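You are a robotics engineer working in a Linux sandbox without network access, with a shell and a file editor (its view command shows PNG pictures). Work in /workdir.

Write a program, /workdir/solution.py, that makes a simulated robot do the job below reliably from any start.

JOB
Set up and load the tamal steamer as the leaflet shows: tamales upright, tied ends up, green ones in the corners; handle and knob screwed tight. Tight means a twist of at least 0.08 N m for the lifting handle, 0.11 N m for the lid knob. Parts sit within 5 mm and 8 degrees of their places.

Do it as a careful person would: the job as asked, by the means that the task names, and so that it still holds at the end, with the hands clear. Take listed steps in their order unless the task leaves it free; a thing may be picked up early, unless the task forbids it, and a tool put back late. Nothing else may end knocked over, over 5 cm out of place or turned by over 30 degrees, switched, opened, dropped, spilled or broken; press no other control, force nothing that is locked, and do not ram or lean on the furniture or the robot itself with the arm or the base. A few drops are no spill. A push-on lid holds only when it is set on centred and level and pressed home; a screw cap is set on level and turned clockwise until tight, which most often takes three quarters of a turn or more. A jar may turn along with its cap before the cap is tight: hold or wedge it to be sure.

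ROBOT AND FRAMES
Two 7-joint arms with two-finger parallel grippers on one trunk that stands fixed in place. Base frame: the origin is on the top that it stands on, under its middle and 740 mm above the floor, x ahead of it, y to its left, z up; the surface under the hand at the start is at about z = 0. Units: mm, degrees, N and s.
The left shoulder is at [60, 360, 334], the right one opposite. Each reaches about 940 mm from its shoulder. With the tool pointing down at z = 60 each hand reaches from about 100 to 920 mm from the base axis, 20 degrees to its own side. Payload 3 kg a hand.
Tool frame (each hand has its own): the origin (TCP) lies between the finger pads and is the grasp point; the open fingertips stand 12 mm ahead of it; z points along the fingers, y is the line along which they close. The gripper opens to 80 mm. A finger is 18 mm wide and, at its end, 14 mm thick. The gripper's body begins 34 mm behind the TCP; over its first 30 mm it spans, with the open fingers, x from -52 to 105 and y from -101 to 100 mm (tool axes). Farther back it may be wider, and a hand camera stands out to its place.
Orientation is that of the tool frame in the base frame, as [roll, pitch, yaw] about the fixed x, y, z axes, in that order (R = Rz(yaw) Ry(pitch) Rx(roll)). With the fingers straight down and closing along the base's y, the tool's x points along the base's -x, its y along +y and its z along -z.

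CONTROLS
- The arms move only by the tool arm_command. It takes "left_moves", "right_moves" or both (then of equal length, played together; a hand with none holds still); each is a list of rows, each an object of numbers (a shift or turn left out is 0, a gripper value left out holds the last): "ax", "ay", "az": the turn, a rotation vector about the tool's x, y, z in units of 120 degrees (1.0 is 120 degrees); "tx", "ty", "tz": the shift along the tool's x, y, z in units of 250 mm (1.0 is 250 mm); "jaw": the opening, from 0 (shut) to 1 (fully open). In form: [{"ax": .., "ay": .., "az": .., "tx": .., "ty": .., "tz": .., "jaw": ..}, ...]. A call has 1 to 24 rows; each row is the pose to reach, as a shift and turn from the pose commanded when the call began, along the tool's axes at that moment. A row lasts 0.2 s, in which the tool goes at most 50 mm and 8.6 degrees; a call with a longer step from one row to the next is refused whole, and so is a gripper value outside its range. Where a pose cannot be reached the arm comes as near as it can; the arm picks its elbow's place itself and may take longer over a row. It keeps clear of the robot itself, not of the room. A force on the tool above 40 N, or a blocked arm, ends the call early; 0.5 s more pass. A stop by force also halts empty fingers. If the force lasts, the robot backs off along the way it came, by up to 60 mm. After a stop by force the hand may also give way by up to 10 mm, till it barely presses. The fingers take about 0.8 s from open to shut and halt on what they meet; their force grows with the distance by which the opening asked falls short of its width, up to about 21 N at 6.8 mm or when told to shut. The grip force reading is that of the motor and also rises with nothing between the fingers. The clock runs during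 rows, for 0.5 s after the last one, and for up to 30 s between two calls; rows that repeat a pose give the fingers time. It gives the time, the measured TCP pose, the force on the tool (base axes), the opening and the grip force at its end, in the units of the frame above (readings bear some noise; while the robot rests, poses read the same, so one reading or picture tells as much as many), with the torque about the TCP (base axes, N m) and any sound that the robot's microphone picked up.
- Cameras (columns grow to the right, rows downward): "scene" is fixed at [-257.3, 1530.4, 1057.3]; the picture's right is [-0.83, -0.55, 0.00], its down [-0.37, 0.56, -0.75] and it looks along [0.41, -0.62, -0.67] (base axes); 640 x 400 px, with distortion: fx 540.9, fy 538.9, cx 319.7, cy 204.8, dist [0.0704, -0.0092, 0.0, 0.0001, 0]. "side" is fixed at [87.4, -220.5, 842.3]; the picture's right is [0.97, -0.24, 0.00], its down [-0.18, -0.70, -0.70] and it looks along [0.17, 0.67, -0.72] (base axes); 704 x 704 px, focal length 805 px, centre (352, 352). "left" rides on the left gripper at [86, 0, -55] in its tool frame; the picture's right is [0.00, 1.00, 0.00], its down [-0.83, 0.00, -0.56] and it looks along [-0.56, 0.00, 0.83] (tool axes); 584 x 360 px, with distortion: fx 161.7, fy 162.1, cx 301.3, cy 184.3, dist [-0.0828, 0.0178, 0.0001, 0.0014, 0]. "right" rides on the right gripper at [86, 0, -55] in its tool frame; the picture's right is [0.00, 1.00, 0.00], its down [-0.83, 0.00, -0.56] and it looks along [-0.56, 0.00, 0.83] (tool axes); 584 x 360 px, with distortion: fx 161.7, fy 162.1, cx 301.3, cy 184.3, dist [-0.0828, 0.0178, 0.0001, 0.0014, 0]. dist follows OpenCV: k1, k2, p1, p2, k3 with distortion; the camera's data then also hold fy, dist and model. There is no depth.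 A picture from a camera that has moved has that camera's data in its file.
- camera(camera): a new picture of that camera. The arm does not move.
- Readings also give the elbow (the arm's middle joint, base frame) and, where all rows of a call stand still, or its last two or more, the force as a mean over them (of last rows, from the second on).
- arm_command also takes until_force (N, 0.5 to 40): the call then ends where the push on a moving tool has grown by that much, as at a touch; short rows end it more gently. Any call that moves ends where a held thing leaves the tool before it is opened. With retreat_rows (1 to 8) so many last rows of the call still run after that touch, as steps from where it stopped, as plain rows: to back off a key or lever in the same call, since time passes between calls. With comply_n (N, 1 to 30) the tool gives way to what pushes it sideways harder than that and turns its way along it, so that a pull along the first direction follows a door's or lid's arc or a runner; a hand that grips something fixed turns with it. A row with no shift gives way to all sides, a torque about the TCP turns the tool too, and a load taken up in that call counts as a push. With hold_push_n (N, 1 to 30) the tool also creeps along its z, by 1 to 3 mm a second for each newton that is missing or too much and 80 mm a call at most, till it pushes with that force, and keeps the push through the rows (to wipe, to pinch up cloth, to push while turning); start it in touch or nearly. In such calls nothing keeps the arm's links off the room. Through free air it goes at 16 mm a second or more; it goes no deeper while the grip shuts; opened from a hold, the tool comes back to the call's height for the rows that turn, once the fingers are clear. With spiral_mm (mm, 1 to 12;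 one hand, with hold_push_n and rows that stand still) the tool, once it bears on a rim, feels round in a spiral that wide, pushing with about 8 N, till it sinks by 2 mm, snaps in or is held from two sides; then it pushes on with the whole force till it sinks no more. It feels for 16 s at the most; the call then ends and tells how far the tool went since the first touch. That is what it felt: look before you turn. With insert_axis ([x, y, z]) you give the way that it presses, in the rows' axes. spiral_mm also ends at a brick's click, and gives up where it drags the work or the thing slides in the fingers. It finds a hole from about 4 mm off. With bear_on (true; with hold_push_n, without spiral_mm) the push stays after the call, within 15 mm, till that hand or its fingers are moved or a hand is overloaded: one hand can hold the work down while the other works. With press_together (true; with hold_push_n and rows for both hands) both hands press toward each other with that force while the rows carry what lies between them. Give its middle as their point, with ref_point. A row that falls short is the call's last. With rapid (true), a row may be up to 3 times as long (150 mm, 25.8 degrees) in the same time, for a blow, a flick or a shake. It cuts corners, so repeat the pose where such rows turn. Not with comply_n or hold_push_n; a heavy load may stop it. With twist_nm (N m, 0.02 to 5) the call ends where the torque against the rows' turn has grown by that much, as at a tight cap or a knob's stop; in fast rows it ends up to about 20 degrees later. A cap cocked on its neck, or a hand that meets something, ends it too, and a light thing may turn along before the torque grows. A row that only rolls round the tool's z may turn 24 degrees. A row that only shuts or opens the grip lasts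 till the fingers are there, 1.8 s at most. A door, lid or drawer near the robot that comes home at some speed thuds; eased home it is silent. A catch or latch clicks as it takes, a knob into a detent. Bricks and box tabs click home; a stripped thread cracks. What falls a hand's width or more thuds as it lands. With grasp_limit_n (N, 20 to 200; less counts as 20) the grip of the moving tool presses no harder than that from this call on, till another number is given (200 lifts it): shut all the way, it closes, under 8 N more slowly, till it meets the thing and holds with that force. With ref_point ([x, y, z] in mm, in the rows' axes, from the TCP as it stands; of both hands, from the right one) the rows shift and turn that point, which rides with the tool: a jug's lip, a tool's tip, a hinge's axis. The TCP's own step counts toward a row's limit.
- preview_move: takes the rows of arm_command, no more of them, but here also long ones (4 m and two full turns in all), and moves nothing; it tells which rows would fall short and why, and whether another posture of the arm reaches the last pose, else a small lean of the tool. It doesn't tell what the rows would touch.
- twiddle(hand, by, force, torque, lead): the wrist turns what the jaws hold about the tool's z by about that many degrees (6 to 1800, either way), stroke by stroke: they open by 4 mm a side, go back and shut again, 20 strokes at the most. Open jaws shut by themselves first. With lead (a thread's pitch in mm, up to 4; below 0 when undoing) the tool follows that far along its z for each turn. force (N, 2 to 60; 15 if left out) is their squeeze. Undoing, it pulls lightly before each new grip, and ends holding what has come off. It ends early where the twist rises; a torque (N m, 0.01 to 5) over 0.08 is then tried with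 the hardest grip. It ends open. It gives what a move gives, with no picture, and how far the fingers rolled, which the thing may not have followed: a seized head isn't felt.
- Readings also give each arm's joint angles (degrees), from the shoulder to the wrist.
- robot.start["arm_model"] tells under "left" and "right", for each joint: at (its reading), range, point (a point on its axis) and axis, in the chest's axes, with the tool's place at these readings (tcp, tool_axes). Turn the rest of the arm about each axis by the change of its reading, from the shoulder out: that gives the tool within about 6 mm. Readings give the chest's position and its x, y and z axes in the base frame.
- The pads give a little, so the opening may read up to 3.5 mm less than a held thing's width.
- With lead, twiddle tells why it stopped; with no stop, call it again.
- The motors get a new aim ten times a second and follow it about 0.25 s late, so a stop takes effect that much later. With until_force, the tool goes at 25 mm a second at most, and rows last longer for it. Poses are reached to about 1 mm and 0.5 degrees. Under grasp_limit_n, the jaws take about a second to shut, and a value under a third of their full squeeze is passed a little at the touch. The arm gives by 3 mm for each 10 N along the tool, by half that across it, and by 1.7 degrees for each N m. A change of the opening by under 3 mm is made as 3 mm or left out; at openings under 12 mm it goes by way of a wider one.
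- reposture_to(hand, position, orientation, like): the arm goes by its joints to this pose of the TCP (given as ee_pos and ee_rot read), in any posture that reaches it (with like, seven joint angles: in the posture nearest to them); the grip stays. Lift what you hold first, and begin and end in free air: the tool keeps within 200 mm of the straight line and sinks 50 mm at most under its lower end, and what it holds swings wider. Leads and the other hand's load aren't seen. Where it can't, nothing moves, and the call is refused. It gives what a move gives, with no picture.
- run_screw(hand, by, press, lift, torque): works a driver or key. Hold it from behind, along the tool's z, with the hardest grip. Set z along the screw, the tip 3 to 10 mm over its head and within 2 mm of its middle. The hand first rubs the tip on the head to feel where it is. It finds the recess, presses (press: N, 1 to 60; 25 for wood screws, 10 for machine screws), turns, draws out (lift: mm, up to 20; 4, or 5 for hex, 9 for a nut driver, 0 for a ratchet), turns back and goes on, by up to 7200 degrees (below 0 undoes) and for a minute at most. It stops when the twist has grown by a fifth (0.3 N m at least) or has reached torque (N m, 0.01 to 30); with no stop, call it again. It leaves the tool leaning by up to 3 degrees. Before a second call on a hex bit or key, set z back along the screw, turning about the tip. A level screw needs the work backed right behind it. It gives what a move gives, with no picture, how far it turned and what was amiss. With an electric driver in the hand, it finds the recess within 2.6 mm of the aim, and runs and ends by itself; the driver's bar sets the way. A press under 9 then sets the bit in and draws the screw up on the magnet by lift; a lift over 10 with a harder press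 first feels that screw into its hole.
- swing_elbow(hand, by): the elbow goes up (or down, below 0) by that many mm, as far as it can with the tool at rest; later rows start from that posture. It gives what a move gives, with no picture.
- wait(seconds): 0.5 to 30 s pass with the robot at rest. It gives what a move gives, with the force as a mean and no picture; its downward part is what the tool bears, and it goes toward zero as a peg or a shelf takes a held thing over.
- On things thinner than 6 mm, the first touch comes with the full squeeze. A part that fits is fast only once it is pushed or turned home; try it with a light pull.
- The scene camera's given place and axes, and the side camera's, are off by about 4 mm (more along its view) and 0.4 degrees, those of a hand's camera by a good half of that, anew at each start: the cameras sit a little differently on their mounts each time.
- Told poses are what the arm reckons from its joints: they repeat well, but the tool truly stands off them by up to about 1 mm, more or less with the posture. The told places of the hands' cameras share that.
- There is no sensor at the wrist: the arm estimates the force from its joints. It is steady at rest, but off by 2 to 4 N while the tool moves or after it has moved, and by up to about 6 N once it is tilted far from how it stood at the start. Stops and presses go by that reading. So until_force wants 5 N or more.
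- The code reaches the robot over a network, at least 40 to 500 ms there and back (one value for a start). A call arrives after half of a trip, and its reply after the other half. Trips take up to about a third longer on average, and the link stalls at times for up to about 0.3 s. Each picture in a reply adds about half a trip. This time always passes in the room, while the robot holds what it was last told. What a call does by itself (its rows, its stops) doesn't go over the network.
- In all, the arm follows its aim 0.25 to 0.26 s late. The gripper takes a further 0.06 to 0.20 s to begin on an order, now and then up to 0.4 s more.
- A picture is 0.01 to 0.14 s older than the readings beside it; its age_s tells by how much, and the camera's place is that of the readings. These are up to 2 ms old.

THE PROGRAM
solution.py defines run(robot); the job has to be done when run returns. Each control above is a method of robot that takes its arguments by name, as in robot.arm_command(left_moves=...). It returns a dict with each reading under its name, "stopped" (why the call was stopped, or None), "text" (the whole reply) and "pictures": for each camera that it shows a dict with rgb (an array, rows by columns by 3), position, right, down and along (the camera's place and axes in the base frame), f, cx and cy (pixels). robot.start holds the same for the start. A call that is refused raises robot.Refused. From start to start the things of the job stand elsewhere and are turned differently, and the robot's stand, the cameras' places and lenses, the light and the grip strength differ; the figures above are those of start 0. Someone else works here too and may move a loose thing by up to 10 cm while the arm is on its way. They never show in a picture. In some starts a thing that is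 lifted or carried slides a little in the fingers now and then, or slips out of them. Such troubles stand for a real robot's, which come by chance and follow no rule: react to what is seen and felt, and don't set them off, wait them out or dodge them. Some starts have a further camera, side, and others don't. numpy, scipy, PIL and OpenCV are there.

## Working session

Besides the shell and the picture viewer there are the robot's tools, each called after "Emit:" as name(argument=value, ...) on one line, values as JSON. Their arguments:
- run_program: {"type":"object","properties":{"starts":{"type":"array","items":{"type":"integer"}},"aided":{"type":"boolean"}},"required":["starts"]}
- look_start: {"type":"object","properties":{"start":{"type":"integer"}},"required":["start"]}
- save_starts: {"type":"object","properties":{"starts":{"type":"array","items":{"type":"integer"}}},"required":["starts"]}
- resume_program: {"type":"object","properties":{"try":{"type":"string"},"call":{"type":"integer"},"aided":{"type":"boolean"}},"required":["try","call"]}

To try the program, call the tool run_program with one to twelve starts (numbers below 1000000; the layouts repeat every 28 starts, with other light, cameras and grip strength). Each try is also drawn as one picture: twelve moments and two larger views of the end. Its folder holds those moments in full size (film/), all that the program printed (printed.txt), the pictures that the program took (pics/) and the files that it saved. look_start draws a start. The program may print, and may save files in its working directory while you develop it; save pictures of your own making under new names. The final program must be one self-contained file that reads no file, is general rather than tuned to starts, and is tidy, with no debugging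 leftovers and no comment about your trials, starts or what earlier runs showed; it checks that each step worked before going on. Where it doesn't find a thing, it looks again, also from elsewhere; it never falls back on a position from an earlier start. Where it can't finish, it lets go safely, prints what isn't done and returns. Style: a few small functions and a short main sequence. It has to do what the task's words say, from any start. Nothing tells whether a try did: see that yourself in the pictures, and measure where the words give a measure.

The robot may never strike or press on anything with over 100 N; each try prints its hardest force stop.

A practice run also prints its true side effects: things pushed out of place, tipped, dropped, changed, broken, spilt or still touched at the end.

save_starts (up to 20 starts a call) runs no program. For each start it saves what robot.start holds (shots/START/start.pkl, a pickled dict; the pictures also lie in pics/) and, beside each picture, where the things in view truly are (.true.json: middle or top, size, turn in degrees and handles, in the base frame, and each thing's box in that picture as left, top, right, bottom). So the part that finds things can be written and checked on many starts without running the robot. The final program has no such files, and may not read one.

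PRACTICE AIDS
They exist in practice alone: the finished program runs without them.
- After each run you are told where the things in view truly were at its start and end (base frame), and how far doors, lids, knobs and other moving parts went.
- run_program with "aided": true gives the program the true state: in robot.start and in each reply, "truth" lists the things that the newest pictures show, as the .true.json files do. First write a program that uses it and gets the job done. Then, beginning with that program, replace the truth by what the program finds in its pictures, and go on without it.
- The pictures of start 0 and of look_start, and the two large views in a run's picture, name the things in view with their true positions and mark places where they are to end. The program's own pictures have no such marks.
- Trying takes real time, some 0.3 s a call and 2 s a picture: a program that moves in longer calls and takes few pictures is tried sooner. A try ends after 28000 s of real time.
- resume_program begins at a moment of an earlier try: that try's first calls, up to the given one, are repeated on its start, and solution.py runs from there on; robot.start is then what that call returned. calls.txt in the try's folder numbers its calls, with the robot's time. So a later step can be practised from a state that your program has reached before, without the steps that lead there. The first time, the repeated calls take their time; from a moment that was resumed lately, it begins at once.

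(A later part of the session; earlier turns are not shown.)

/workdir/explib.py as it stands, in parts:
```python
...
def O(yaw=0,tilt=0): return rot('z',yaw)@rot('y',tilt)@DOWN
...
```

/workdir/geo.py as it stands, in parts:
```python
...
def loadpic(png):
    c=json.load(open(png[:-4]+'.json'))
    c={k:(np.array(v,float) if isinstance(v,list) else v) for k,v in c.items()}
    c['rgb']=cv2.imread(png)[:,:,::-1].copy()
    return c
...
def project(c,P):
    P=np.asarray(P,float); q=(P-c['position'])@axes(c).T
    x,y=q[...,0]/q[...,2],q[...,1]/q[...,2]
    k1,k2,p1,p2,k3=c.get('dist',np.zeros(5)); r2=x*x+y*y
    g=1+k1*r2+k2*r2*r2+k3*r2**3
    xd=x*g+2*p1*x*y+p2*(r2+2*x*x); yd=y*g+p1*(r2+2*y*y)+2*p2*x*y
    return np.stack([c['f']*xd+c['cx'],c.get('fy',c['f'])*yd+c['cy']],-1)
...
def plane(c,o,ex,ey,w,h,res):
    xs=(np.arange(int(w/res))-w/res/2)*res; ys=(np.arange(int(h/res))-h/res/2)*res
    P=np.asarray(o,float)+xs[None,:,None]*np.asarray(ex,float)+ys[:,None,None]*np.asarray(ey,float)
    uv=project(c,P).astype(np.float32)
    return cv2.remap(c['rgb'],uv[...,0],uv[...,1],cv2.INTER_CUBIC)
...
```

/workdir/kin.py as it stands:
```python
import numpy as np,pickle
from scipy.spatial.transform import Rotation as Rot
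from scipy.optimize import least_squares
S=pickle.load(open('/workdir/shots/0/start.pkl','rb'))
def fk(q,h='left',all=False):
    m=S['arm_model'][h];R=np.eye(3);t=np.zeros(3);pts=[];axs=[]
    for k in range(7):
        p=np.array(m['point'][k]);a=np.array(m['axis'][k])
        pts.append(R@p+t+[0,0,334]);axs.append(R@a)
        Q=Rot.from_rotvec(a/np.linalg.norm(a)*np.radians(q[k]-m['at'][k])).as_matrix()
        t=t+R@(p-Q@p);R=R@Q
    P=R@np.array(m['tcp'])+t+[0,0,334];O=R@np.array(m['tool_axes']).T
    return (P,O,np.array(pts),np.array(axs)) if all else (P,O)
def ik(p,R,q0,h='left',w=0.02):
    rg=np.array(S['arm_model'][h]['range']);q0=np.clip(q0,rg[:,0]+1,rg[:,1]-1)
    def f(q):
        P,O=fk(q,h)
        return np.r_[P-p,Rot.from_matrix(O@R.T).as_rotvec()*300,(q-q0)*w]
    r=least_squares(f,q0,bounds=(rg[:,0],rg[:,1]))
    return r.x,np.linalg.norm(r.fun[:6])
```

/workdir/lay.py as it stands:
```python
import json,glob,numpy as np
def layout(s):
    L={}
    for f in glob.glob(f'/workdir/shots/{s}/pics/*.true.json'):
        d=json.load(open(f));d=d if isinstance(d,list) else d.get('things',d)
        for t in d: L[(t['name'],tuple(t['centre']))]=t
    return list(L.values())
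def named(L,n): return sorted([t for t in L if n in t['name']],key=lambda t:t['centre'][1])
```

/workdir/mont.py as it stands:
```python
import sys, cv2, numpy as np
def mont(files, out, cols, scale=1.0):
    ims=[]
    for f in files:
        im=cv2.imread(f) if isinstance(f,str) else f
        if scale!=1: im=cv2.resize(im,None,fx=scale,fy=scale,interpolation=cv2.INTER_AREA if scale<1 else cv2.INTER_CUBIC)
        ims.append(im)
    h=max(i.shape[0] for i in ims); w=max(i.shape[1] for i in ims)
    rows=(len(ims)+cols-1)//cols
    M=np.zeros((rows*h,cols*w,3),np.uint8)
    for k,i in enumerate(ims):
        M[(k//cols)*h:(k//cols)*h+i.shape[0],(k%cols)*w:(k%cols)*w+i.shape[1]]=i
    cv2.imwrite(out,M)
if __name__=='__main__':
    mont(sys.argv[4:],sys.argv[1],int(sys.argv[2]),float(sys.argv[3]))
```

View /workdir/v/b.png

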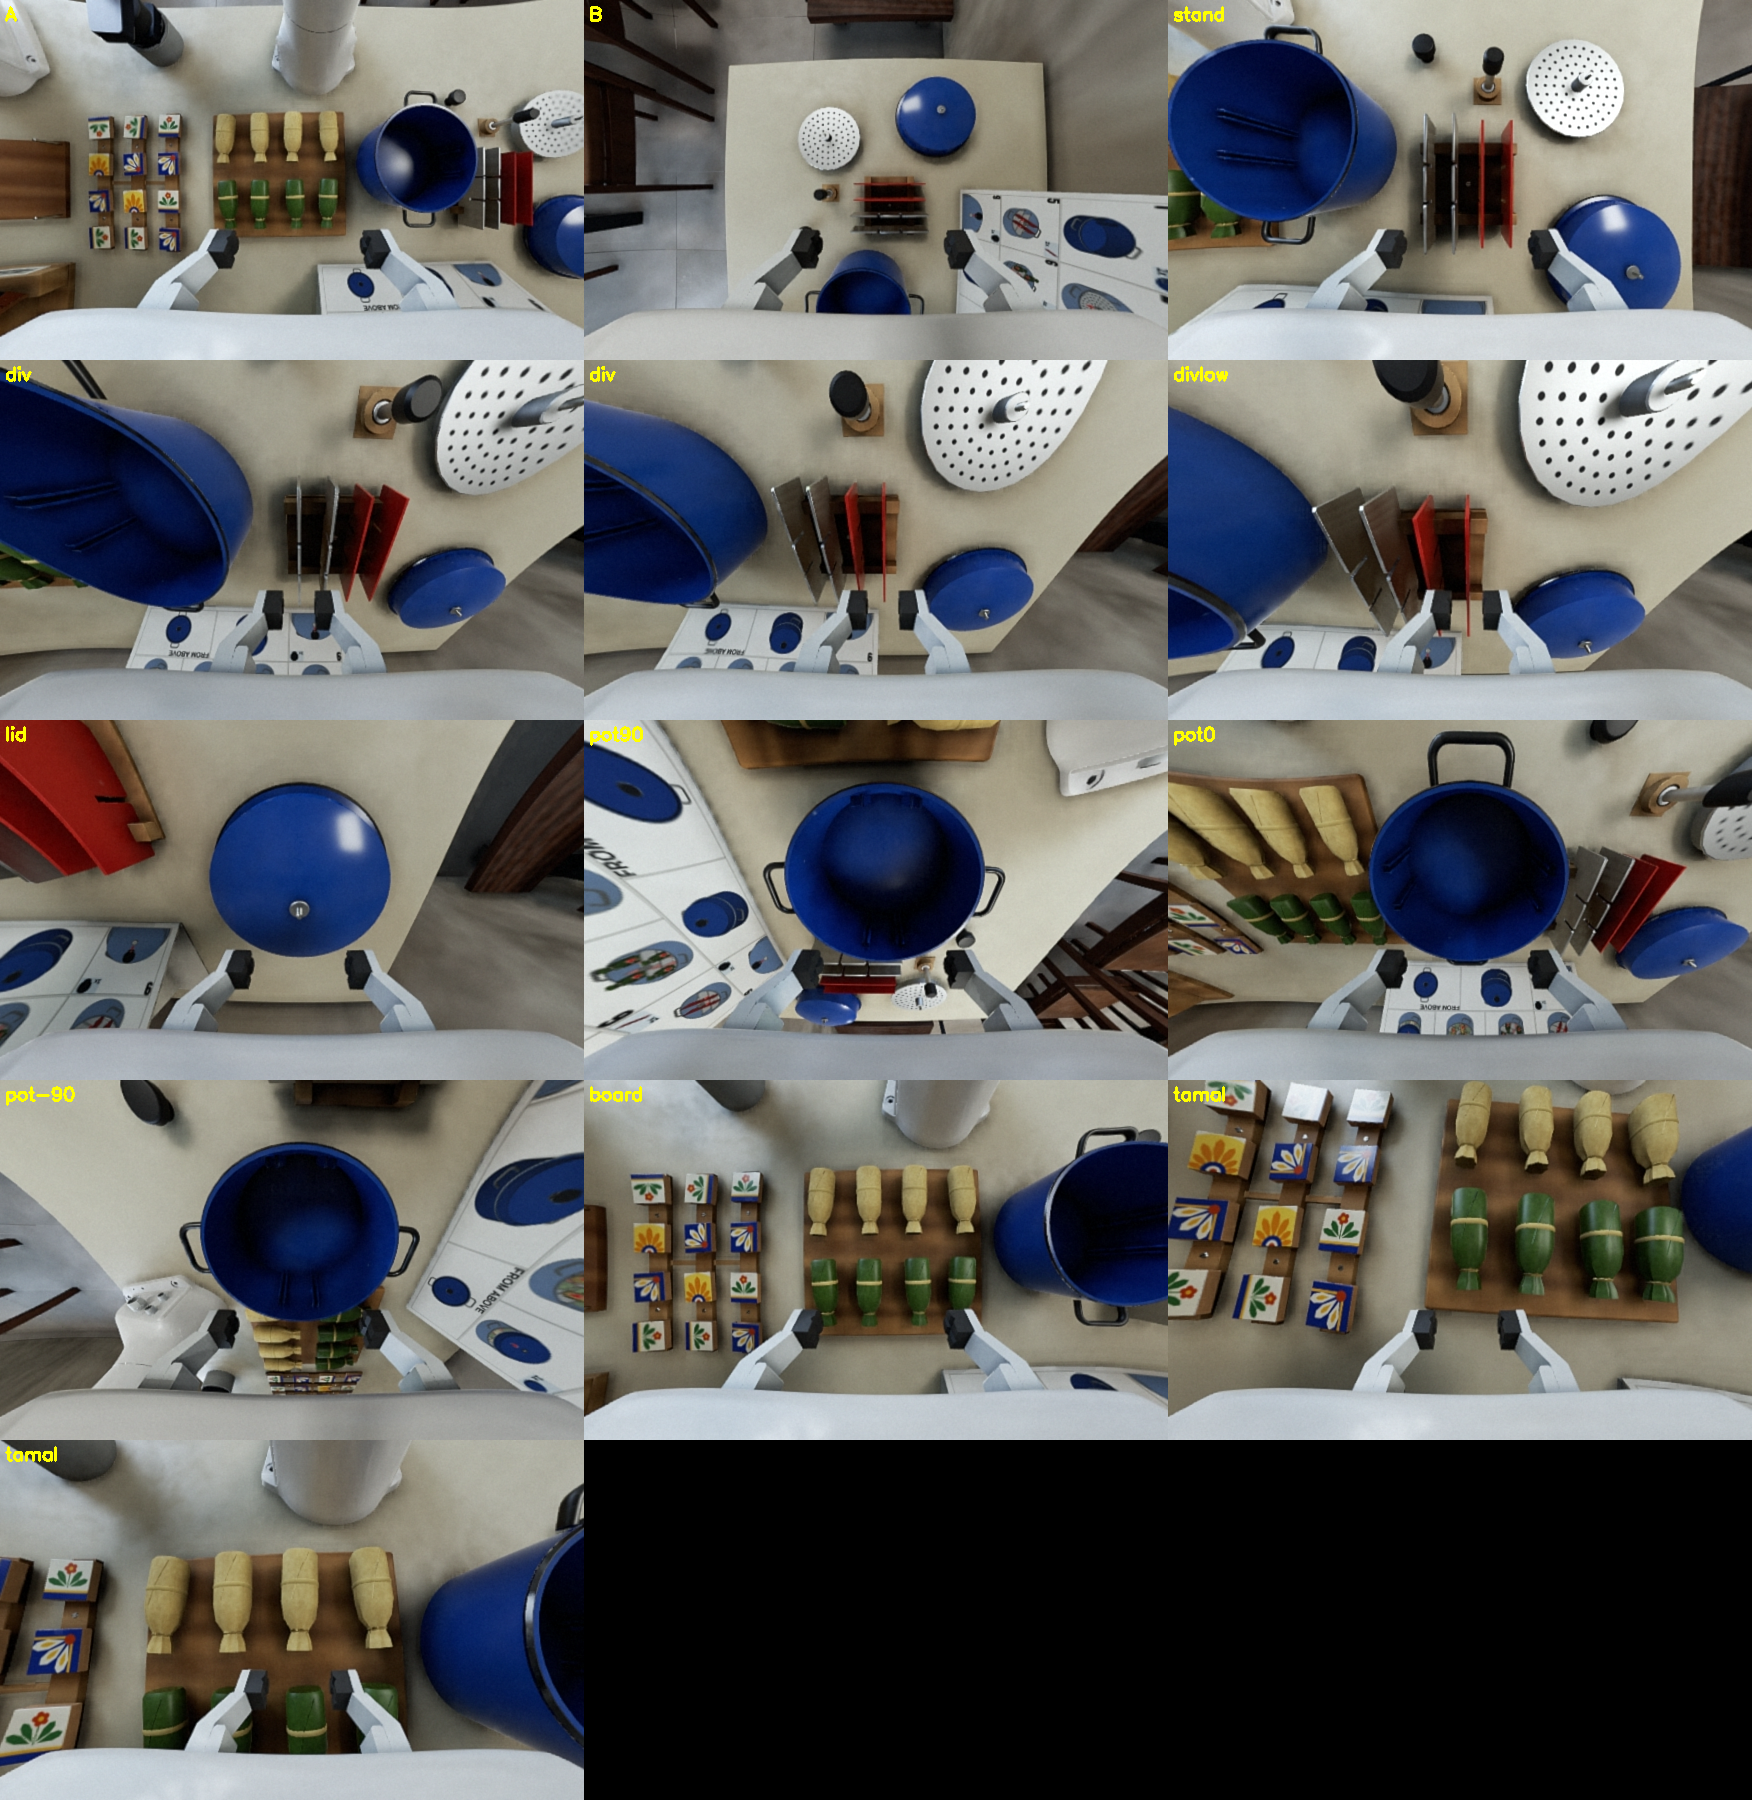

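View /workdir/v/a.png

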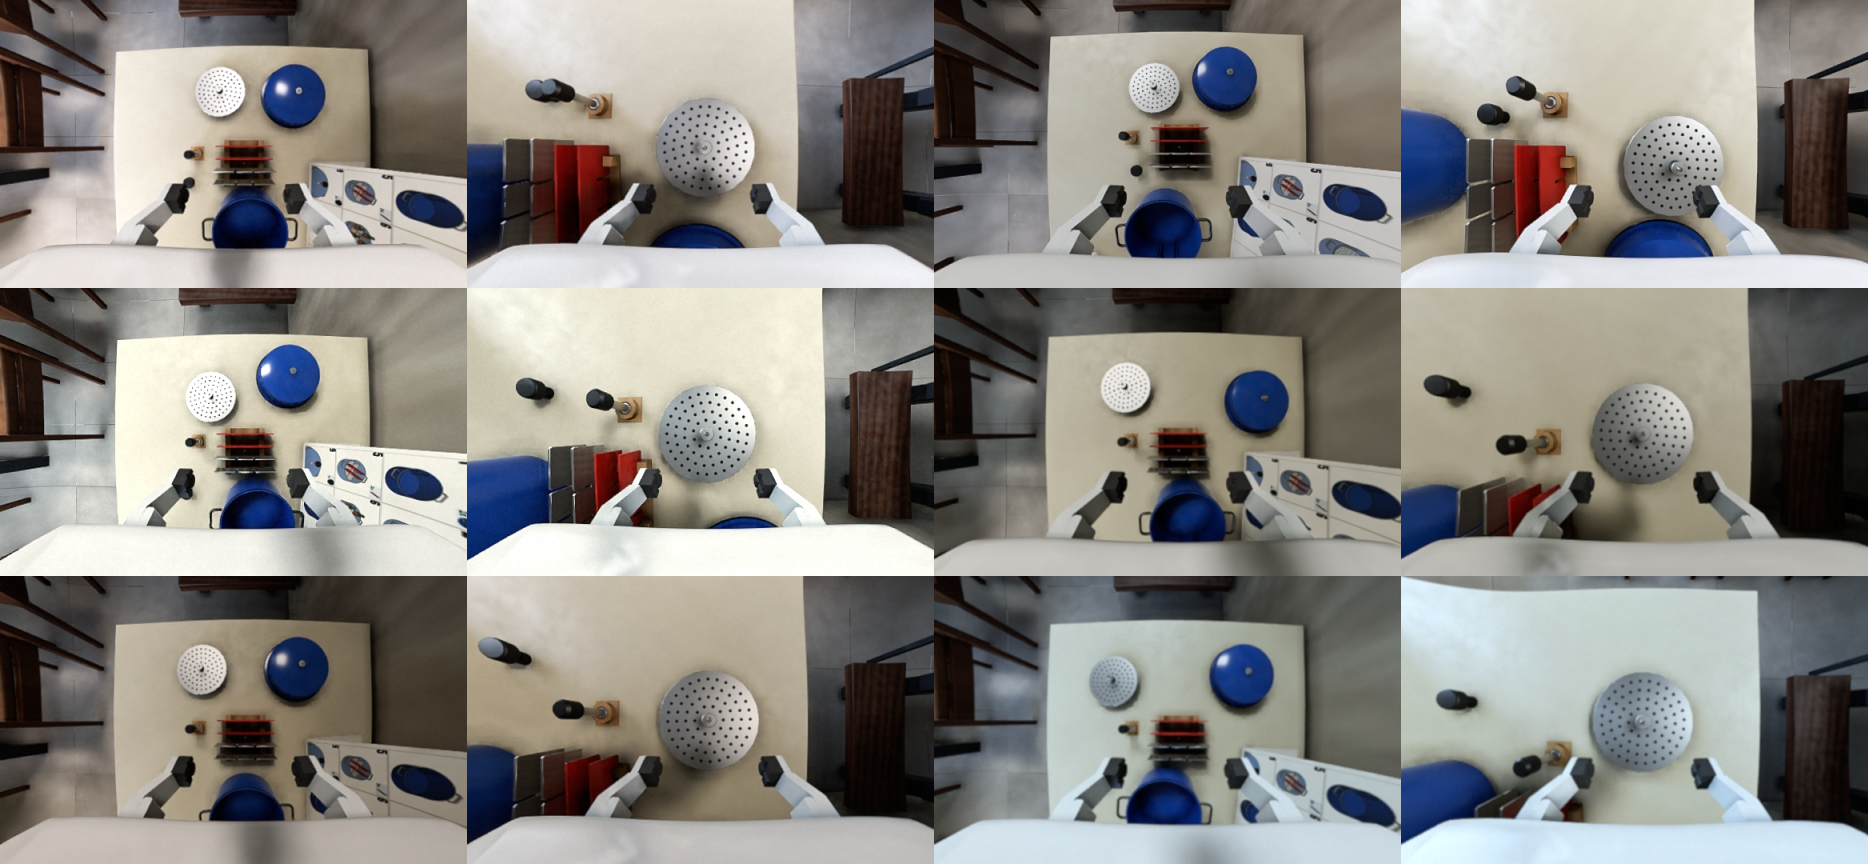

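```bash
cd /workdir && python3 - <<'EOF'
import pickle,numpy as np
for s in (9,12,16,30,6):
    L=pickle.load(open(f'runs/022_start{s}/log.pkl','rb'))
    print(s)
    for e in L[5:15]: print('  ',e['tag'],np.round(e['pos']).astype(int),np.round(e['q']).astype(int))
S=pickle.load(open('shots/0/start.pkl','rb'))
print(S['arm_model']['left']['range'])
print({k:(v if k!='rgb' else None) for k,v in L[0]['pic'].items()})
print(L[0]['truth'][:3])
EOF
```

```text
9
   rack90 [239 915 110] [-68  25  -4 120   3  35  16]
   rack0 [238 915 100] [-85  27  12 120 -10  34 -66]
   small [200 699 170] [-84 -14  18 162   8  32 -73]
   handle [196 780 116] [-88   7  15 149  -4  24 -69]
   knob100 [161 622 100] [-120  -19   68  173   53   23 -104]
   knob [162 622  65] [-163   -7  110  172   51    9 -104]
   stand [380 752 156] [-158  -53  108  117   25   71  -66]
   div [303 700 150] [-138  -26   90  150   44   38  -86]
   div [305 802 150] [-164  -45  102  132   58   55  -99]
   divlow [303 802 100] [-164  -65  102  130   78   65 -108]
12
   rack90 [182 941 110] [-73  26  -5 118   4  36   9]
   rack0 [182 942 100] [-89  28  11 118 -10  35 -72]
   small [199 700 170] [-85 -14  19 162   9  32 -74]
   handle [195 781 114] [-89   7  16 149  -4  24 -69]
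   knob100 [104 620 100] [-140  -60   90  173   86   60 -131]
   knob [104 620  65] [-147  -58  101  170   94   56 -136]
   stand [382 750 156] [-152  -81   95  114   49   86  -82]
   div [304 700 150] [-140  -68   89  146   76   72 -104]
   div [304 802 150] [-160  -68   94  130   74   73 -107]
   divlow [304 802 100] [-163  -70  101  130   80   69 -109]
16
   rack90 [209 956 110] [-71  29  -5 113   4  38  12]
   rack0 [209 956 100] [-87  31  11 113 -10  37 -70]
   small [199 700 169] [-85 -14  19 162   9  32 -74]
   handle [195 781 115] [-89   7  16 148  -5  25 -69]
   knob100 [ 93 625  99] [-143  -53   88  172   82   53 -133]
   knob [ 94 625  65] [-152  -50  100  170   92   49 -138]
   stand [380 751 156] [-153  -76   97  114   45   83  -79]
   div [304 700 150] [-139  -60   90  147   72   66 -102]
   div [304 803 150] [-161  -60   96  130   70   67 -106]
   divlow [304 802 100] [-164  -65  102  130   77   65 -108]
30
   rack90 [140 923 110] [-76  23  -6 123   4  34   6]
   rack0 [141 923 100] [-93  25  11 123  -9  32 -76]
   small [201 701 170] [-86 -14  20 161   9  32 -74]
   handle [195 780 115] [-90   7  17 149  -5  25 -69]
6
   rack90 [268 967 110] [-67  33  -5 106   4  41  16]
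   rack0 [268 967 100] [-82  35  12 106 -11  40 -64]
   small [200 700 170] [-84 -14  18 162   8  32 -74]
   handle [195 780 116] [-88   7  15 149  -5  25 -69]
   knob100 [176 686 101] [-88  -2  18 166   2  16 -72]
   knob [176 686  65] [-87   7  14 164 -11   9 -62]
   stand [381 752 156] [-79  27  39 115 -38  77 -20]
   div [304 699 150] [-98  -3  44 153   5  29 -58]
   div [304 802 150] [-102   13   40  136  -14   35  -51]
   divlow [304 802 100] [-97  20  34 136 -23  29 -45]
[[-164.0, 164.0], [-99.0, 99.0], [-164.0, 164.0], [6.0, 174.0], [-164.0, 164.0], [-33.0, 179.0], [-209.0, 119.0]]
{'position': array([330.6, 329. , 358.8]), 'right': array([0.0016, 1.    , 0.0014]), 'down': array([ 1.    , -0.0016,  0.007 ]), 'along': array([ 0.007 ,  0.0014, -1.    ]), 'f': 161.7, 'cx': 301.3, 'cy': 184.3, 'fy': 162.1, 'dist': array([-0.0828,  0.0178,  0.0001,  0.0014,  0.    ]), 'model': 'radial', 'age_s': 0.046, 'rgb': None}
[{'name': 'tamal steamer pot', 'centre': [354.0, 587.0, 49.0], 'size': [189.0, 247.0, 98.0], 'yaw': -90.0, 'tilt': 0, 'foot_top_z': [0.0, 98.0]}, {'name': 'steaming rack', 'centre': [268.0, 967.0, 25.0], 'size': [153.0, 149.0, 50.0], 'yaw': -70.0, 'tilt': 0, 'foot_top_z': [0.0, 50.0]}, {'name': 'silver divider', 'centre': [340.0, 734.0, 33.0], 'size': [169.0, 3.0, 54.0], 'yaw': 0.0, 'tilt': 0, 'foot_top_z': [6.0, 60.0]}]
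```

```bash
cd /workdir && python3 - <<'EOF'
from kin import *
from explib import O
from scipy.optimize import least_squares
rg=np.array(S['arm_model']['left']['range'])
def planar(r,z,lean):
    p=np.array([60+r,360,z]);R=O(0,lean)
    def f(x):
        P,Oo=fk([0,x[0],0,x[1],0,x[2],0]);return np.r_[(P-p)[[0,2]],Rot.from_matrix(Oo@R.T).as_rotvec()[1]*300]
    s=least_squares(f,[0,160,30]);return s.x.round().astype(int).tolist()
for lean in (0,15,30):
  for z in (24,45,65,100,170,220):
    print(lean,z,[planar(r,z,lean) for r in (220,240,260,280,300,330)])
EOF
python3 - <<'EOF'
import sys;sys.path.insert(0,'/workdir')
from geo import *
from mont import mont
ims=[]
for s in range(28):
    c=loadpic(f'/workdir/shots/{s}/pics/000_scene.png')
    im=plane(c,[160,680,20],[0,1,0],[1,0,0],320,260,1.25)[:,:,::-1].copy()
    for x in range(50,290,50):
        cv2.line(im,(0,int((x-30)/1.25)),(8,int((x-30)/1.25)),(0,0,255),1)
    for y in range(550,850,50):
        cv2.line(im,(int((y-520)/1.25),0),(int((y-520)/1.25),8),(0,0,255),1)
    cv2.putText(im,str(s),(15,25),0,0.6,(0,255,255),2);ims.append(im)
mont(ims,'/workdir/v/a.png',7)
EOF
```

```text
0 24 [[13, 182, -15], [13, 179, -12], [13, 176, -9], [14, 173, -7], [14, 170, -4], [16, 165, -1]]
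0 45 [[4, 184, -8], [5, 181, -6], [6, 178, -4], [7, 175, -2], [8, 171, 0], [10, 166, 3]]
0 65 [[-5, 186, 0], [-4, 183, 1], [-2, 179, 2], [0, 176, 4], [2, 173, 5], [5, 167, 8]]
0 100 [[-23, 188, 15], [-18, 184, 14], [-14, 181, 14], [-11, 177, 14], [-8, 174, 14], [-4, 169, 15]]
0 170 [[-51, 187, 44], [-43, 184, 39], [-37, 180, 36], [-31, 177, 34], [-26, 173, 33], [-20, 168, 32]]
0 220 [[-62, 183, 59], [-54, 180, 54], [-47, 177, 50], [-41, 174, 47], [-36, 171, 45], [-29, 166, 43]]
15 24 [[8, 175, 12], [9, 172, 14], [11, 168, 16], [12, 165, 18], [13, 162, 20], [16, 157, 23]]
15 45 [[1, 176, 17], [3, 173, 19], [5, 170, 21], [7, 166, 22], [8, 163, 24], [11, 157, 26]]
15 65 [[-5, 177, 23], [-3, 174, 24], [-1, 170, 25], [2, 167, 26], [4, 163, 28], [7, 158, 30]]
15 100 [[-17, 178, 34], [-13, 175, 34], [-10, 171, 34], [-7, 168, 34], [-4, 164, 35], [0, 159, 36]]
15 170 [[-36, 177, 54], [-31, 173, 52], [-26, 170, 51], [-22, 166, 50], [-18, 163, 50], [-13, 158, 50]]
15 220 [[-45, 173, 67], [-39, 170, 64], [-34, 167, 62], [-30, 164, 61], [-26, 160, 60], [-20, 155, 59]]
30 24 [[12, 165, 33], [13, 162, 35], [15, 159, 37], [16, 155, 39], [18, 152, 41], [20, 146, 43]]
30 45 [[6, 166, 37], [8, 163, 39], [10, 159, 40], [12, 156, 42], [14, 152, 44], [17, 147, 46]]
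30 65 [[1, 167, 42], [4, 164, 43], [6, 160, 44], [8, 157, 46], [10, 153, 47], [13, 148, 49]]
30 100 [[-7, 168, 49], [-4, 164, 50], [-2, 161, 51], [1, 157, 52], [3, 154, 53], [7, 148, 55]]
30 170 [[-22, 167, 66], [-18, 163, 65], [-15, 160, 65], [-11, 156, 65], [-8, 153, 65], [-3, 147, 66]]
30 220 [[-30, 164, 76], [-26, 161, 75], [-22, 157, 75], [-18, 154, 74], [-15, 150, 74], [-9, 145, 74]]
```

View /workdir/v/a.png

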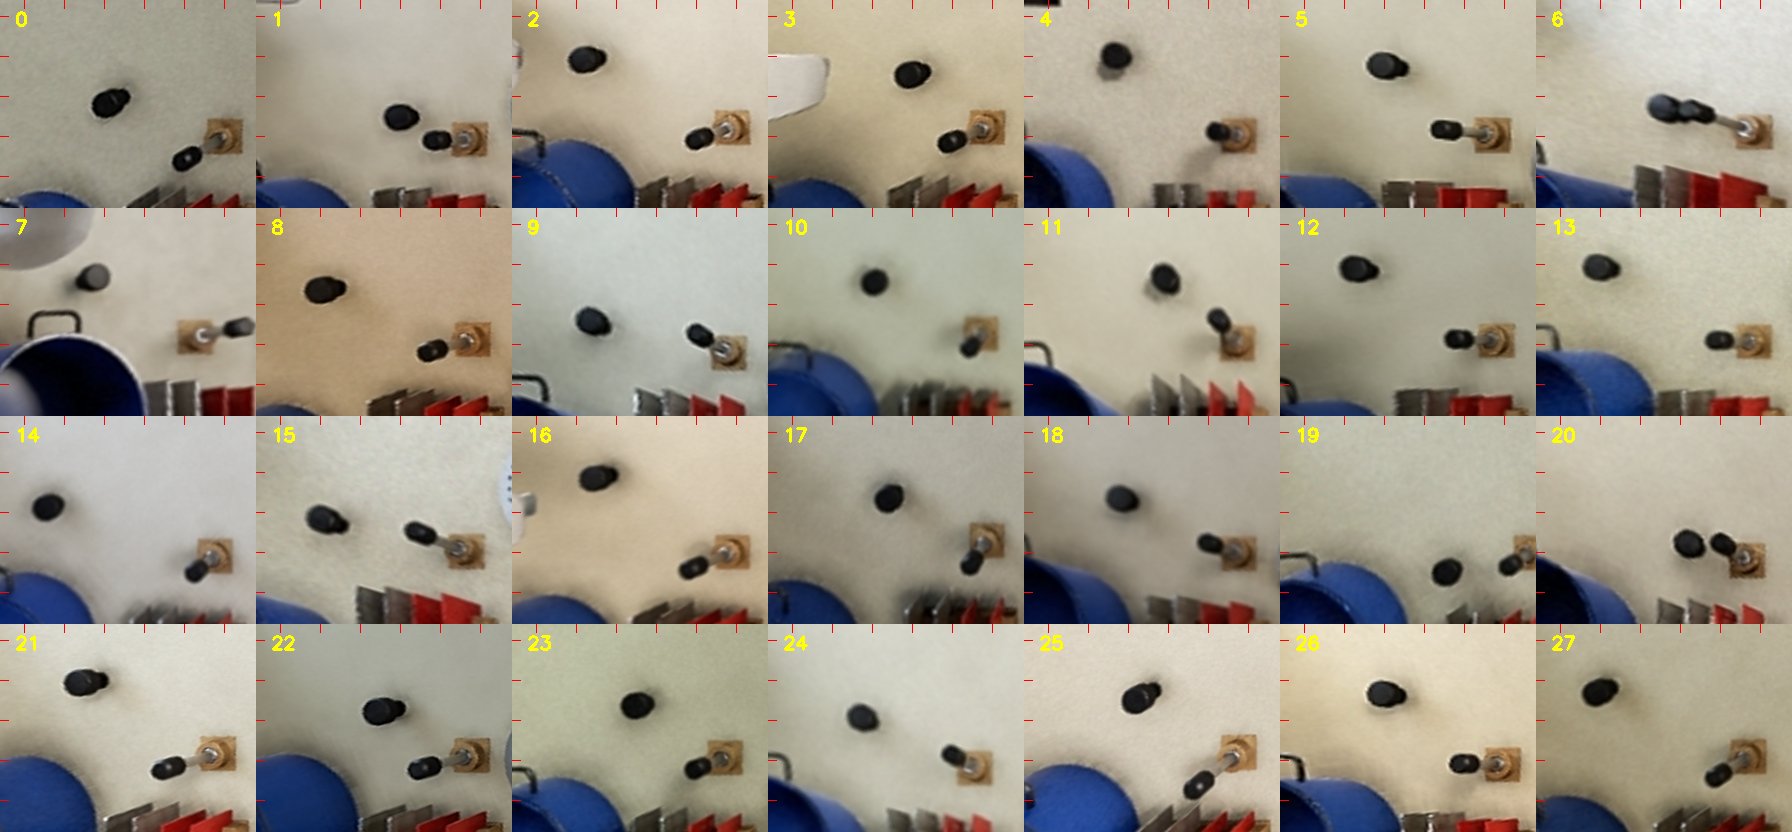

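```bash
cd /workdir && cat > s8.py <<'EOF'
from kin import *
from explib import O
from lay import *
rg=np.array(S['arm_model']['left']['range'])
print([ (s,named(layout(s),'pot')[0]['centre'][:2],int(np.hypot(*(np.array(named(layout(s),'pot')[0]['centre'][:2])-[60,360])))) for s in range(28)])
def swung(r,z,q2guess,q3):
    # fix q3, solve the rest
    p=np.array([60+r,360,z]);R=O(0,0)
    def f(x):
        P,Oo=fk([x[0],x[1],q3,x[2],x[3],x[4],x[5]]);return np.r_[(P-p),Rot.from_matrix(Oo@R.T).as_rotvec()*300]
    s=least_squares(f,q2guess);return s.x,np.linalg.norm(s.fun)
def byelbow(r,z,side):
    p=np.array([60+r,360,z]);R=O(0,0);q=np.array([-60*np.sign(side),30,60*np.sign(side),160,0,30,0.])
    def f(q):
        P,Oo,pts,_=fk(q,all=True);return np.r_[(P-p),Rot.from_matrix(Oo@R.T).as_rotvec()*300,(pts[3][1]-360-side)]
    s=least_squares(f,q);return s.x.round().astype(int).tolist(),fk(s.x,all=True)[2][3].round().astype(int).tolist(),round(np.linalg.norm(s.fun))
for z in (24,117,185):
  for r in (200,220,240,260,290):
    print(z,r,*[byelbow(r,z,sd) for sd in (150,250,290)])
EOF
python3 s8.py
```

```text
[(0, [358.0, 552.0], 354), (1, [337.0, 556.0], 339), (2, [303.0, 570.0], 321), (3, [356.0, 555.0], 354), (4, [298.0, 534.0], 294), (5, [340.0, 562.0], 345), (6, [354.0, 587.0], 371), (7, [299.0, 551.0], 305), (8, [369.0, 535.0], 355), (9, [369.0, 575.0], 376), (10, [310.0, 559.0], 319), (11, [351.0, 567.0], 357), (12, [363.0, 572.0], 369), (13, [299.0, 569.0], 317), (14, [307.0, 540.0], 305), (15, [352.0, 545.0], 345), (16, [341.0, 548.0], 338), (17, [338.0, 531.0], 326), (18, [306.0, 556.0], 314), (19, [298.0, 583.0], 326), (20, [306.0, 554.0], 313), (21, [291.0, 535.0], 289), (22, [286.0, 547.0], 293), (23, [311.0, 566.0], 324), (24, [318.0, 560.0], 326), (25, [299.0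, 566.0], 315), (26, [304.0, 563.0], 317), (27, [335.0, 550.0], 334)]
24 200 ([-77, 21, 46, 171, -112, 16, 80], [155, 510, 608], 0) ([-108, 42, 64, 175, -111, 40, 65], [58, 610, 544], 0) ([-120, 60, 64, 177, -115, 59, 56], [-25, 650, 458], 0)
24 220 ([-75, 22, 46, 169, -106, 16, 76], [161, 510, 606], 0) ([-103, 42, 64, 172, -107, 39, 65], [77, 610, 544], 0) ([-113, 57, 66, 173, -110, 54, 59], [18, 650, 478], 0)
24 240 ([-73, 23, 47, 167, -101, 17, 72], [168, 510, 603], 0) ([-100, 43, 64, 169, -104, 39, 65], [93, 610, 542], 0) ([-108, 56, 66, 170, -107, 53, 60], [45, 650, 483], 0)
24 260 ([-71, 24, 46, 165, -96, 17, 69], [174, 510, 601], 0) ([-96, 43, 64, 166, -101, 39, 64], [107, 610, 539], 0) ([-104, 56, 67, 167, -104, 52, 61], [66, 650, 484], 0)
24 290 ([-68, 25, 46, 162, -89, 18, 64], [185, 510, 596], 0) ([-92, 45, 64, 162, -97, 40, 62], [127, 610, 533], 0) ([-99, 57, 67, 162, -100, 52, 60], [92, 650, 481], 0)
117 200 ([-155, 47, 120, 187, -67, 43, 34], [-92, 510, 581], 0) ([-144, 79, 92, 186, -89, 79, 42], [-141, 610, 396], 0) ([-135, 88, 88, 183, -92, 89, 47], [-106, 641, 344], 17)
117 220 ([-149, 40, 120, 184, -64, 38, 36], [-50, 510, 602], 0) ([-137, 64, 99, 182, -82, 64, 45], [-89, 610, 483], 0) ([-133, 88, 88, 180, -92, 88, 47], [-96, 647, 344], 6)
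117 240 ([-143, 36, 118, 180, -62, 36, 37], [-17, 510, 614], 0) ([-131, 58, 99, 178, -79, 58, 46], [-50, 610, 513], 0) ([-129, 76, 92, 177, -88, 76, 48], [-69, 650, 411], 0)
117 260 ([-136, 32, 115, 176, -60, 34, 38], [11, 510, 620], 0) ([-126, 54, 98, 174, -78, 55, 47], [-19, 610, 529], 0) ([-124, 69, 93, 174, -85, 70, 50], [-34, 650, 451], 0)
117 290 ([-127, 29, 109, 171, -58, 33, 38], [46, 510, 624], 0) ([-118, 51, 96, 169, -76, 53, 48], [21, 610, 540], 0) ([-116, 64, 92, 168, -82, 65, 51], [8, 650, 475], 0)
185 200 ([-159, 71, 138, 187, -44, 66, 26], [-181, 510, 495], 0) ([-143, 91, 114, 184, -66, 89, 41], [-148, 610, 365], 0) ([-132, 106, 106, 181, -73, 107, 49], [-86, 645, 268], 10)
185 220 ([-156, 62, 139, 184, -43, 59, 27], [-146, 510, 538], 0) ([-140, 79, 117, 181, -63, 79, 40], [-127, 610, 430], 0) ([-130, 104, 105, 179, -76, 104, 49], [-80, 650, 280], 0)
185 240 ([-153, 54, 138, 180, -42, 54, 27], [-112, 510, 568], 0) ([-137, 71, 117, 178, -62, 72, 41], [-100, 610, 471], 0) ([-130, 86, 109, 176, -70, 87, 47], [-82, 650, 384], 0)
185 260 ([-149, 48, 136, 177, -42, 51, 28], [-80, 510, 588], 0) ([-133, 66, 116, 174, -62, 68, 41], [-72, 610, 498], 0) ([-127, 78, 110, 173, -69, 81, 47], [-60, 650, 424], 0)
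185 290 ([-143, 42, 132, 172, -42, 47, 29], [-37, 510, 607], 0) ([-127, 60, 114, 169, -61, 64, 42], [-32, 610, 523], 0) ([-121, 72, 108, 168, -69, 76, 47], [-25, 650, 458], 0)
```

```bash
cd /workdir && python3 - <<'EOF'
import sys;sys.path.insert(0,'/workdir')
from geo import *
from lay import *
from mont import mont
ims=[]
for s in range(28):
    c=loadpic(f'/workdir/shots/{s}/pics/000_scene.png')
    im=plane(c,[480,380,0],[0,1,0],[1,0,0],640,520,2.5)[:,:,::-1].copy()
    for x in range(250,740,50):
        cv2.line(im,(0,int((x-220)/2.5)),(14 if x==500 else 6,int((x-220)/2.5)),(0,0,255),1)
    for y in range(100,700,100):
        cv2.line(im,(int((y-60)/2.5),0),(int((y-60)/2.5),8),(0,0,255),1)
    cv2.line(im,(0,112),(256,112),(0,255,255),1)
    cv2.putText(im,str(s),(15,25),0,0.6,(0,255,255),2);ims.append(im)
mont(ims,'/workdir/v/a.png',7)
print(set(t['name'] for s in range(28) for t in layout(s)))
EOF
```

```text
{'red divider', 'corn-husk tamal', 'steaming rack', 'lifting handle', 'tamal steamer pot', 'domed steamer lid', 'silver divider', 'banana-leaf tamal'}
```

View /workdir/v/a.png

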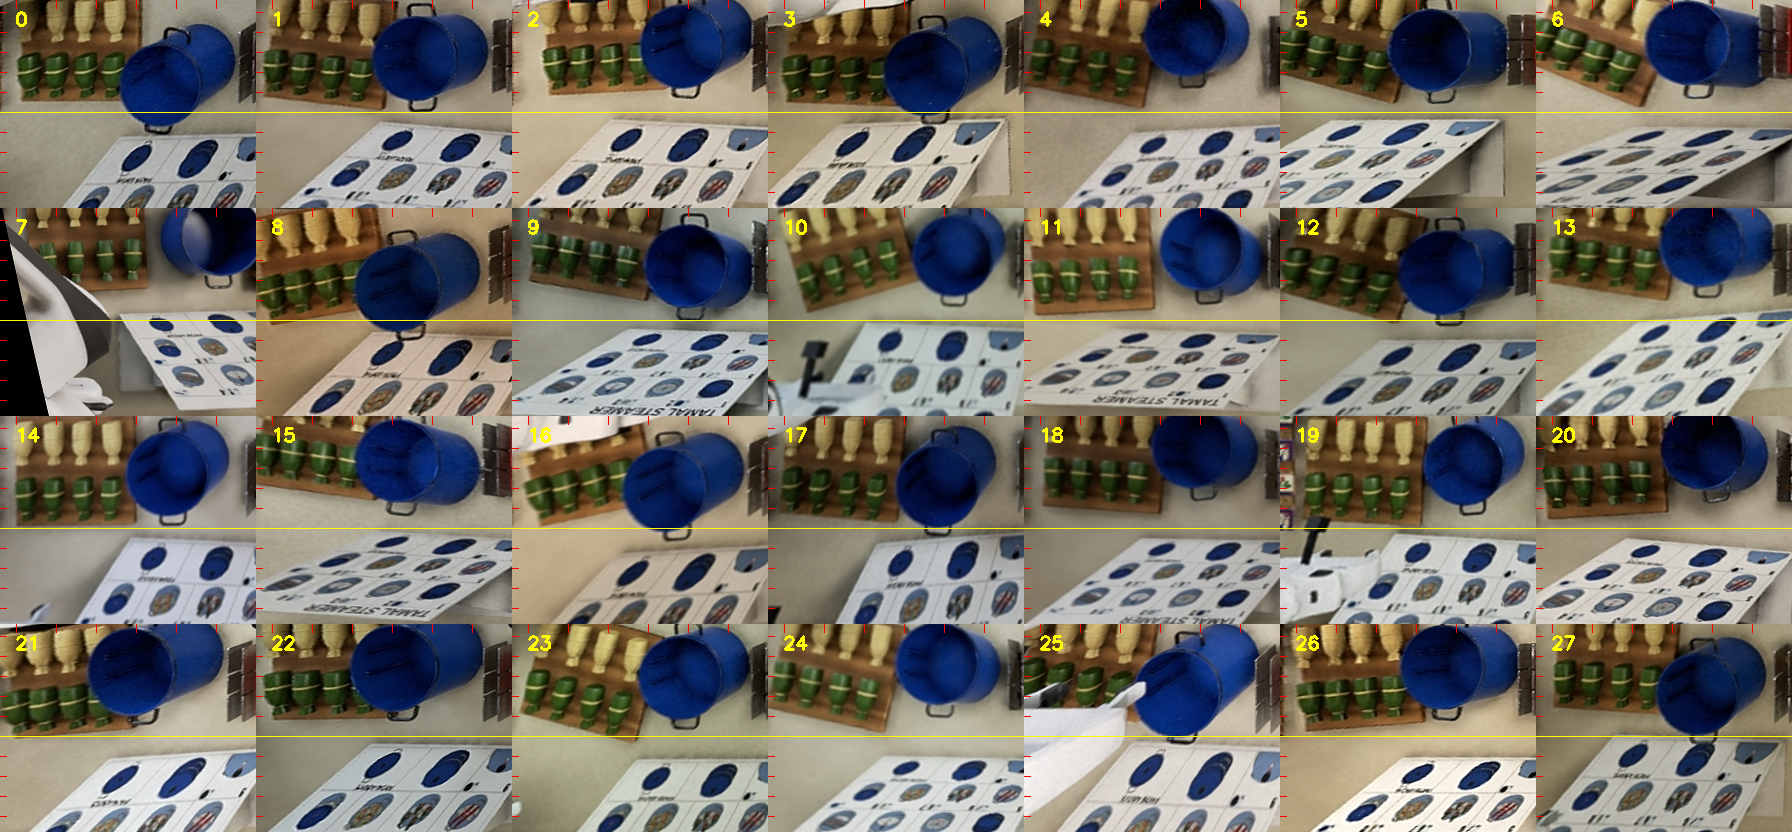

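```bash
cd /workdir && grep -il twiddle runs/*/calls.txt runs/*/printed.txt; for f in $(grep -il twiddle runs/*/calls.txt | head -3); do d=$(dirname $f); echo $d; grep -i twiddle $f | cut -c1-200; tail -12 $d/printed.txt | cut -c1-420; done; ls runs
```

```text
runs/006_start9/calls.txt
runs/006_start9/printed.txt
runs/006_start9
27 97.5 s twiddle
29 159.5 s twiddle
31 185.7 s twiddle
twiddle t 159.5 cmd [221.7 968.2 105.5] pos [221.7, 968.2, 105.5] [-179.6, 0.0, 109.2] F [-0.6, -0.1, -0.7] T [-0.02, -0.32, 0.02] w 36.8 0.0 
   TEXT ['fingers rolled: 547.0', 'strokes: 7'] ['fingers rolled', 'strokes']
None
   TRUE tamal steamer pot [369.0, 575.0, 49.0] -92.0 0 [0.0, 98.0]
   TRUE steaming rack [221.0, 969.0, 25.0] -136.0 0 [0.0, 50.0]
   TRUE lifting handle [221.0, 969.0, 77.0] -1.0 0 [40.0, 114.0]
twiddle t 185.7 cmd [222.5 967.3 104.3] pos [222.5, 967.3, 104.3] [-179.9, -0.5, -162.2] F [-0.6, -0.5, 0.8] T [0.14, -0.12, 0.07] w 37.4 0.0 
   TEXT ['fingers rolled: 93.0', 'strokes: 3', 'stopped: the twist at the wrist rose to the torque asked for'] ['fingers rolled', 'strokes']
the twist at the wrist rose to the torque asked for
   TRUE tamal steamer pot [369.0, 575.0, 49.0] -92.0 0 [0.0, 98.0]
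   TRUE steaming rack [223.0, 968.0, 25.0] 145.0 0 [0.0, 50.0]
   TRUE lifting handle [223.0, 968.0, 77.0] -84.0 0 [40.0, 114.0]
003_start0
004_start0
004_start9
005_start9
006_start9
007_start9
008_start9
009_start9
010_start9
011_start9
012_start9
013_start0
014_start0
015_start0
015_start3
016_start11
016_start14
016_start3
016_start5
017_start11
017_start14
017_start3
018_start11
018_start14
018_start3
019_start0
020_start0
022_start0
022_start12
022_start16
022_start19
022_start22
022_start30
022_start6
022_start9
```

```bash
cd /workdir && cat > s9.py <<'EOF'
import pickle,numpy as np
from geo import *
for s in (0,6,9,12,16,19,22,30):
    L=pickle.load(open(f'runs/022_start{s}/log.pkl','rb'));e=L[0];c=e['pic'];im=np.array(c['rgb']).astype(float)
    def col(P):
        uv=np.round(project(c,np.array(P,float))).astype(int).reshape(-1,2)
        return np.median(np.concatenate([im[v-1:v+2,u-1:u+2].reshape(-1,3) for u,v in uv]),0)
    T=np.median(im[:230].reshape(-1,3)[np.argsort(im[:230].sum(2).ravel())[int(.55*230*584):int(.9*230*584)]],0)
    N=lambda n:[np.array(t['centre']) for t in e['truth'] if n in t['name']]
    corn=N('corn');gr=N('banana');p=N('pot')[0]
    o=dict(table=col([[130,180,0],[120,520,0],[500,200,0]]),corn=col(np.array(corn)+[-20,0,14]),green=col(np.array(gr)+[-25,0,14]),board=col((np.array(corn[:3])+corn[1:4])/2*[1,1,0]+[50,0,14]),pot=col([p+[0,-92,0]]),red=col([[340,802,40]]),leaf=col([[600,400,60]]))
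    print(s,T,' '.join(f'{k} {np.round(v/T,2)}' for k,v in o.items()))
EOF
python3 s9.py
```

```text
0 [169. 164. 150.] table [0.98 0.96 0.92] corn [0.9  0.82 0.55] green [0.33 0.48 0.19] board [0.74 0.51 0.31] pot [0.05 0.12 0.28] red [0.41 0.07 0.06] leaf [1.05 1.07 1.13]
6 [218. 207. 191.] table [0.89 0.87 0.83] corn [1.04 0.99 0.73] green [0.33 0.46 0.24] board [1.06 1.   0.77] pot [0.07 0.2  0.54] red [0.25 0.01 0.02] leaf [1.06 1.1  1.19]
9 [235. 230. 212.] table [0.8  0.79 0.74] corn [0.93 0.86 0.59] green [0.31 0.46 0.25] board [0.6  0.43 0.29] pot [0.08 0.2  0.49] red [0.23 0.01 0.01] leaf [1.09 1.11 1.2 ]
12 [166. 160. 143.] table [0.86 0.84 0.78] corn [0.98 0.91 0.63] green [0.25 0.38 0.11] board [0.64 0.46 0.29] pot [0.02 0.07 0.22] red [0.33 0.06 0.06] leaf [1.01 1.04 1.13]
16 [168. 155. 133.] table [0.89 0.86 0.8 ] corn [1.05 0.97 0.65] green [0.35 0.46 0.22] board [0.71 0.5  0.3 ] pot [0.02 0.1  0.35] red [0.18 0.   0.01] leaf [0.99 1.04 1.17]
19 [198. 195. 186.] table [0.85 0.82 0.74] corn [1.01 0.95 0.69] green [0.3  0.44 0.18] board [0.6  0.42 0.26] pot [0.09 0.2  0.53] red [0.2  0.17 0.16] leaf [0.46 0.55 0.72]
22 [174. 175. 168.] table [0.84 0.82 0.74] corn [1.02 0.94 0.64] green [0.3  0.43 0.19] board [0.6  0.42 0.26] pot [0.06 0.19 0.53] red [0.23 0.   0.  ] leaf [1.13 1.18 1.27]
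30 [171. 177. 171.] table [0.94 0.93 0.87] corn [1.01 0.95 0.65] green [0.43 0.54 0.28] board [0.7  0.5  0.31] pot [0.04 0.14 0.43] red [0.51 0.21 0.22] leaf [1.07 1.13 1.23]
```

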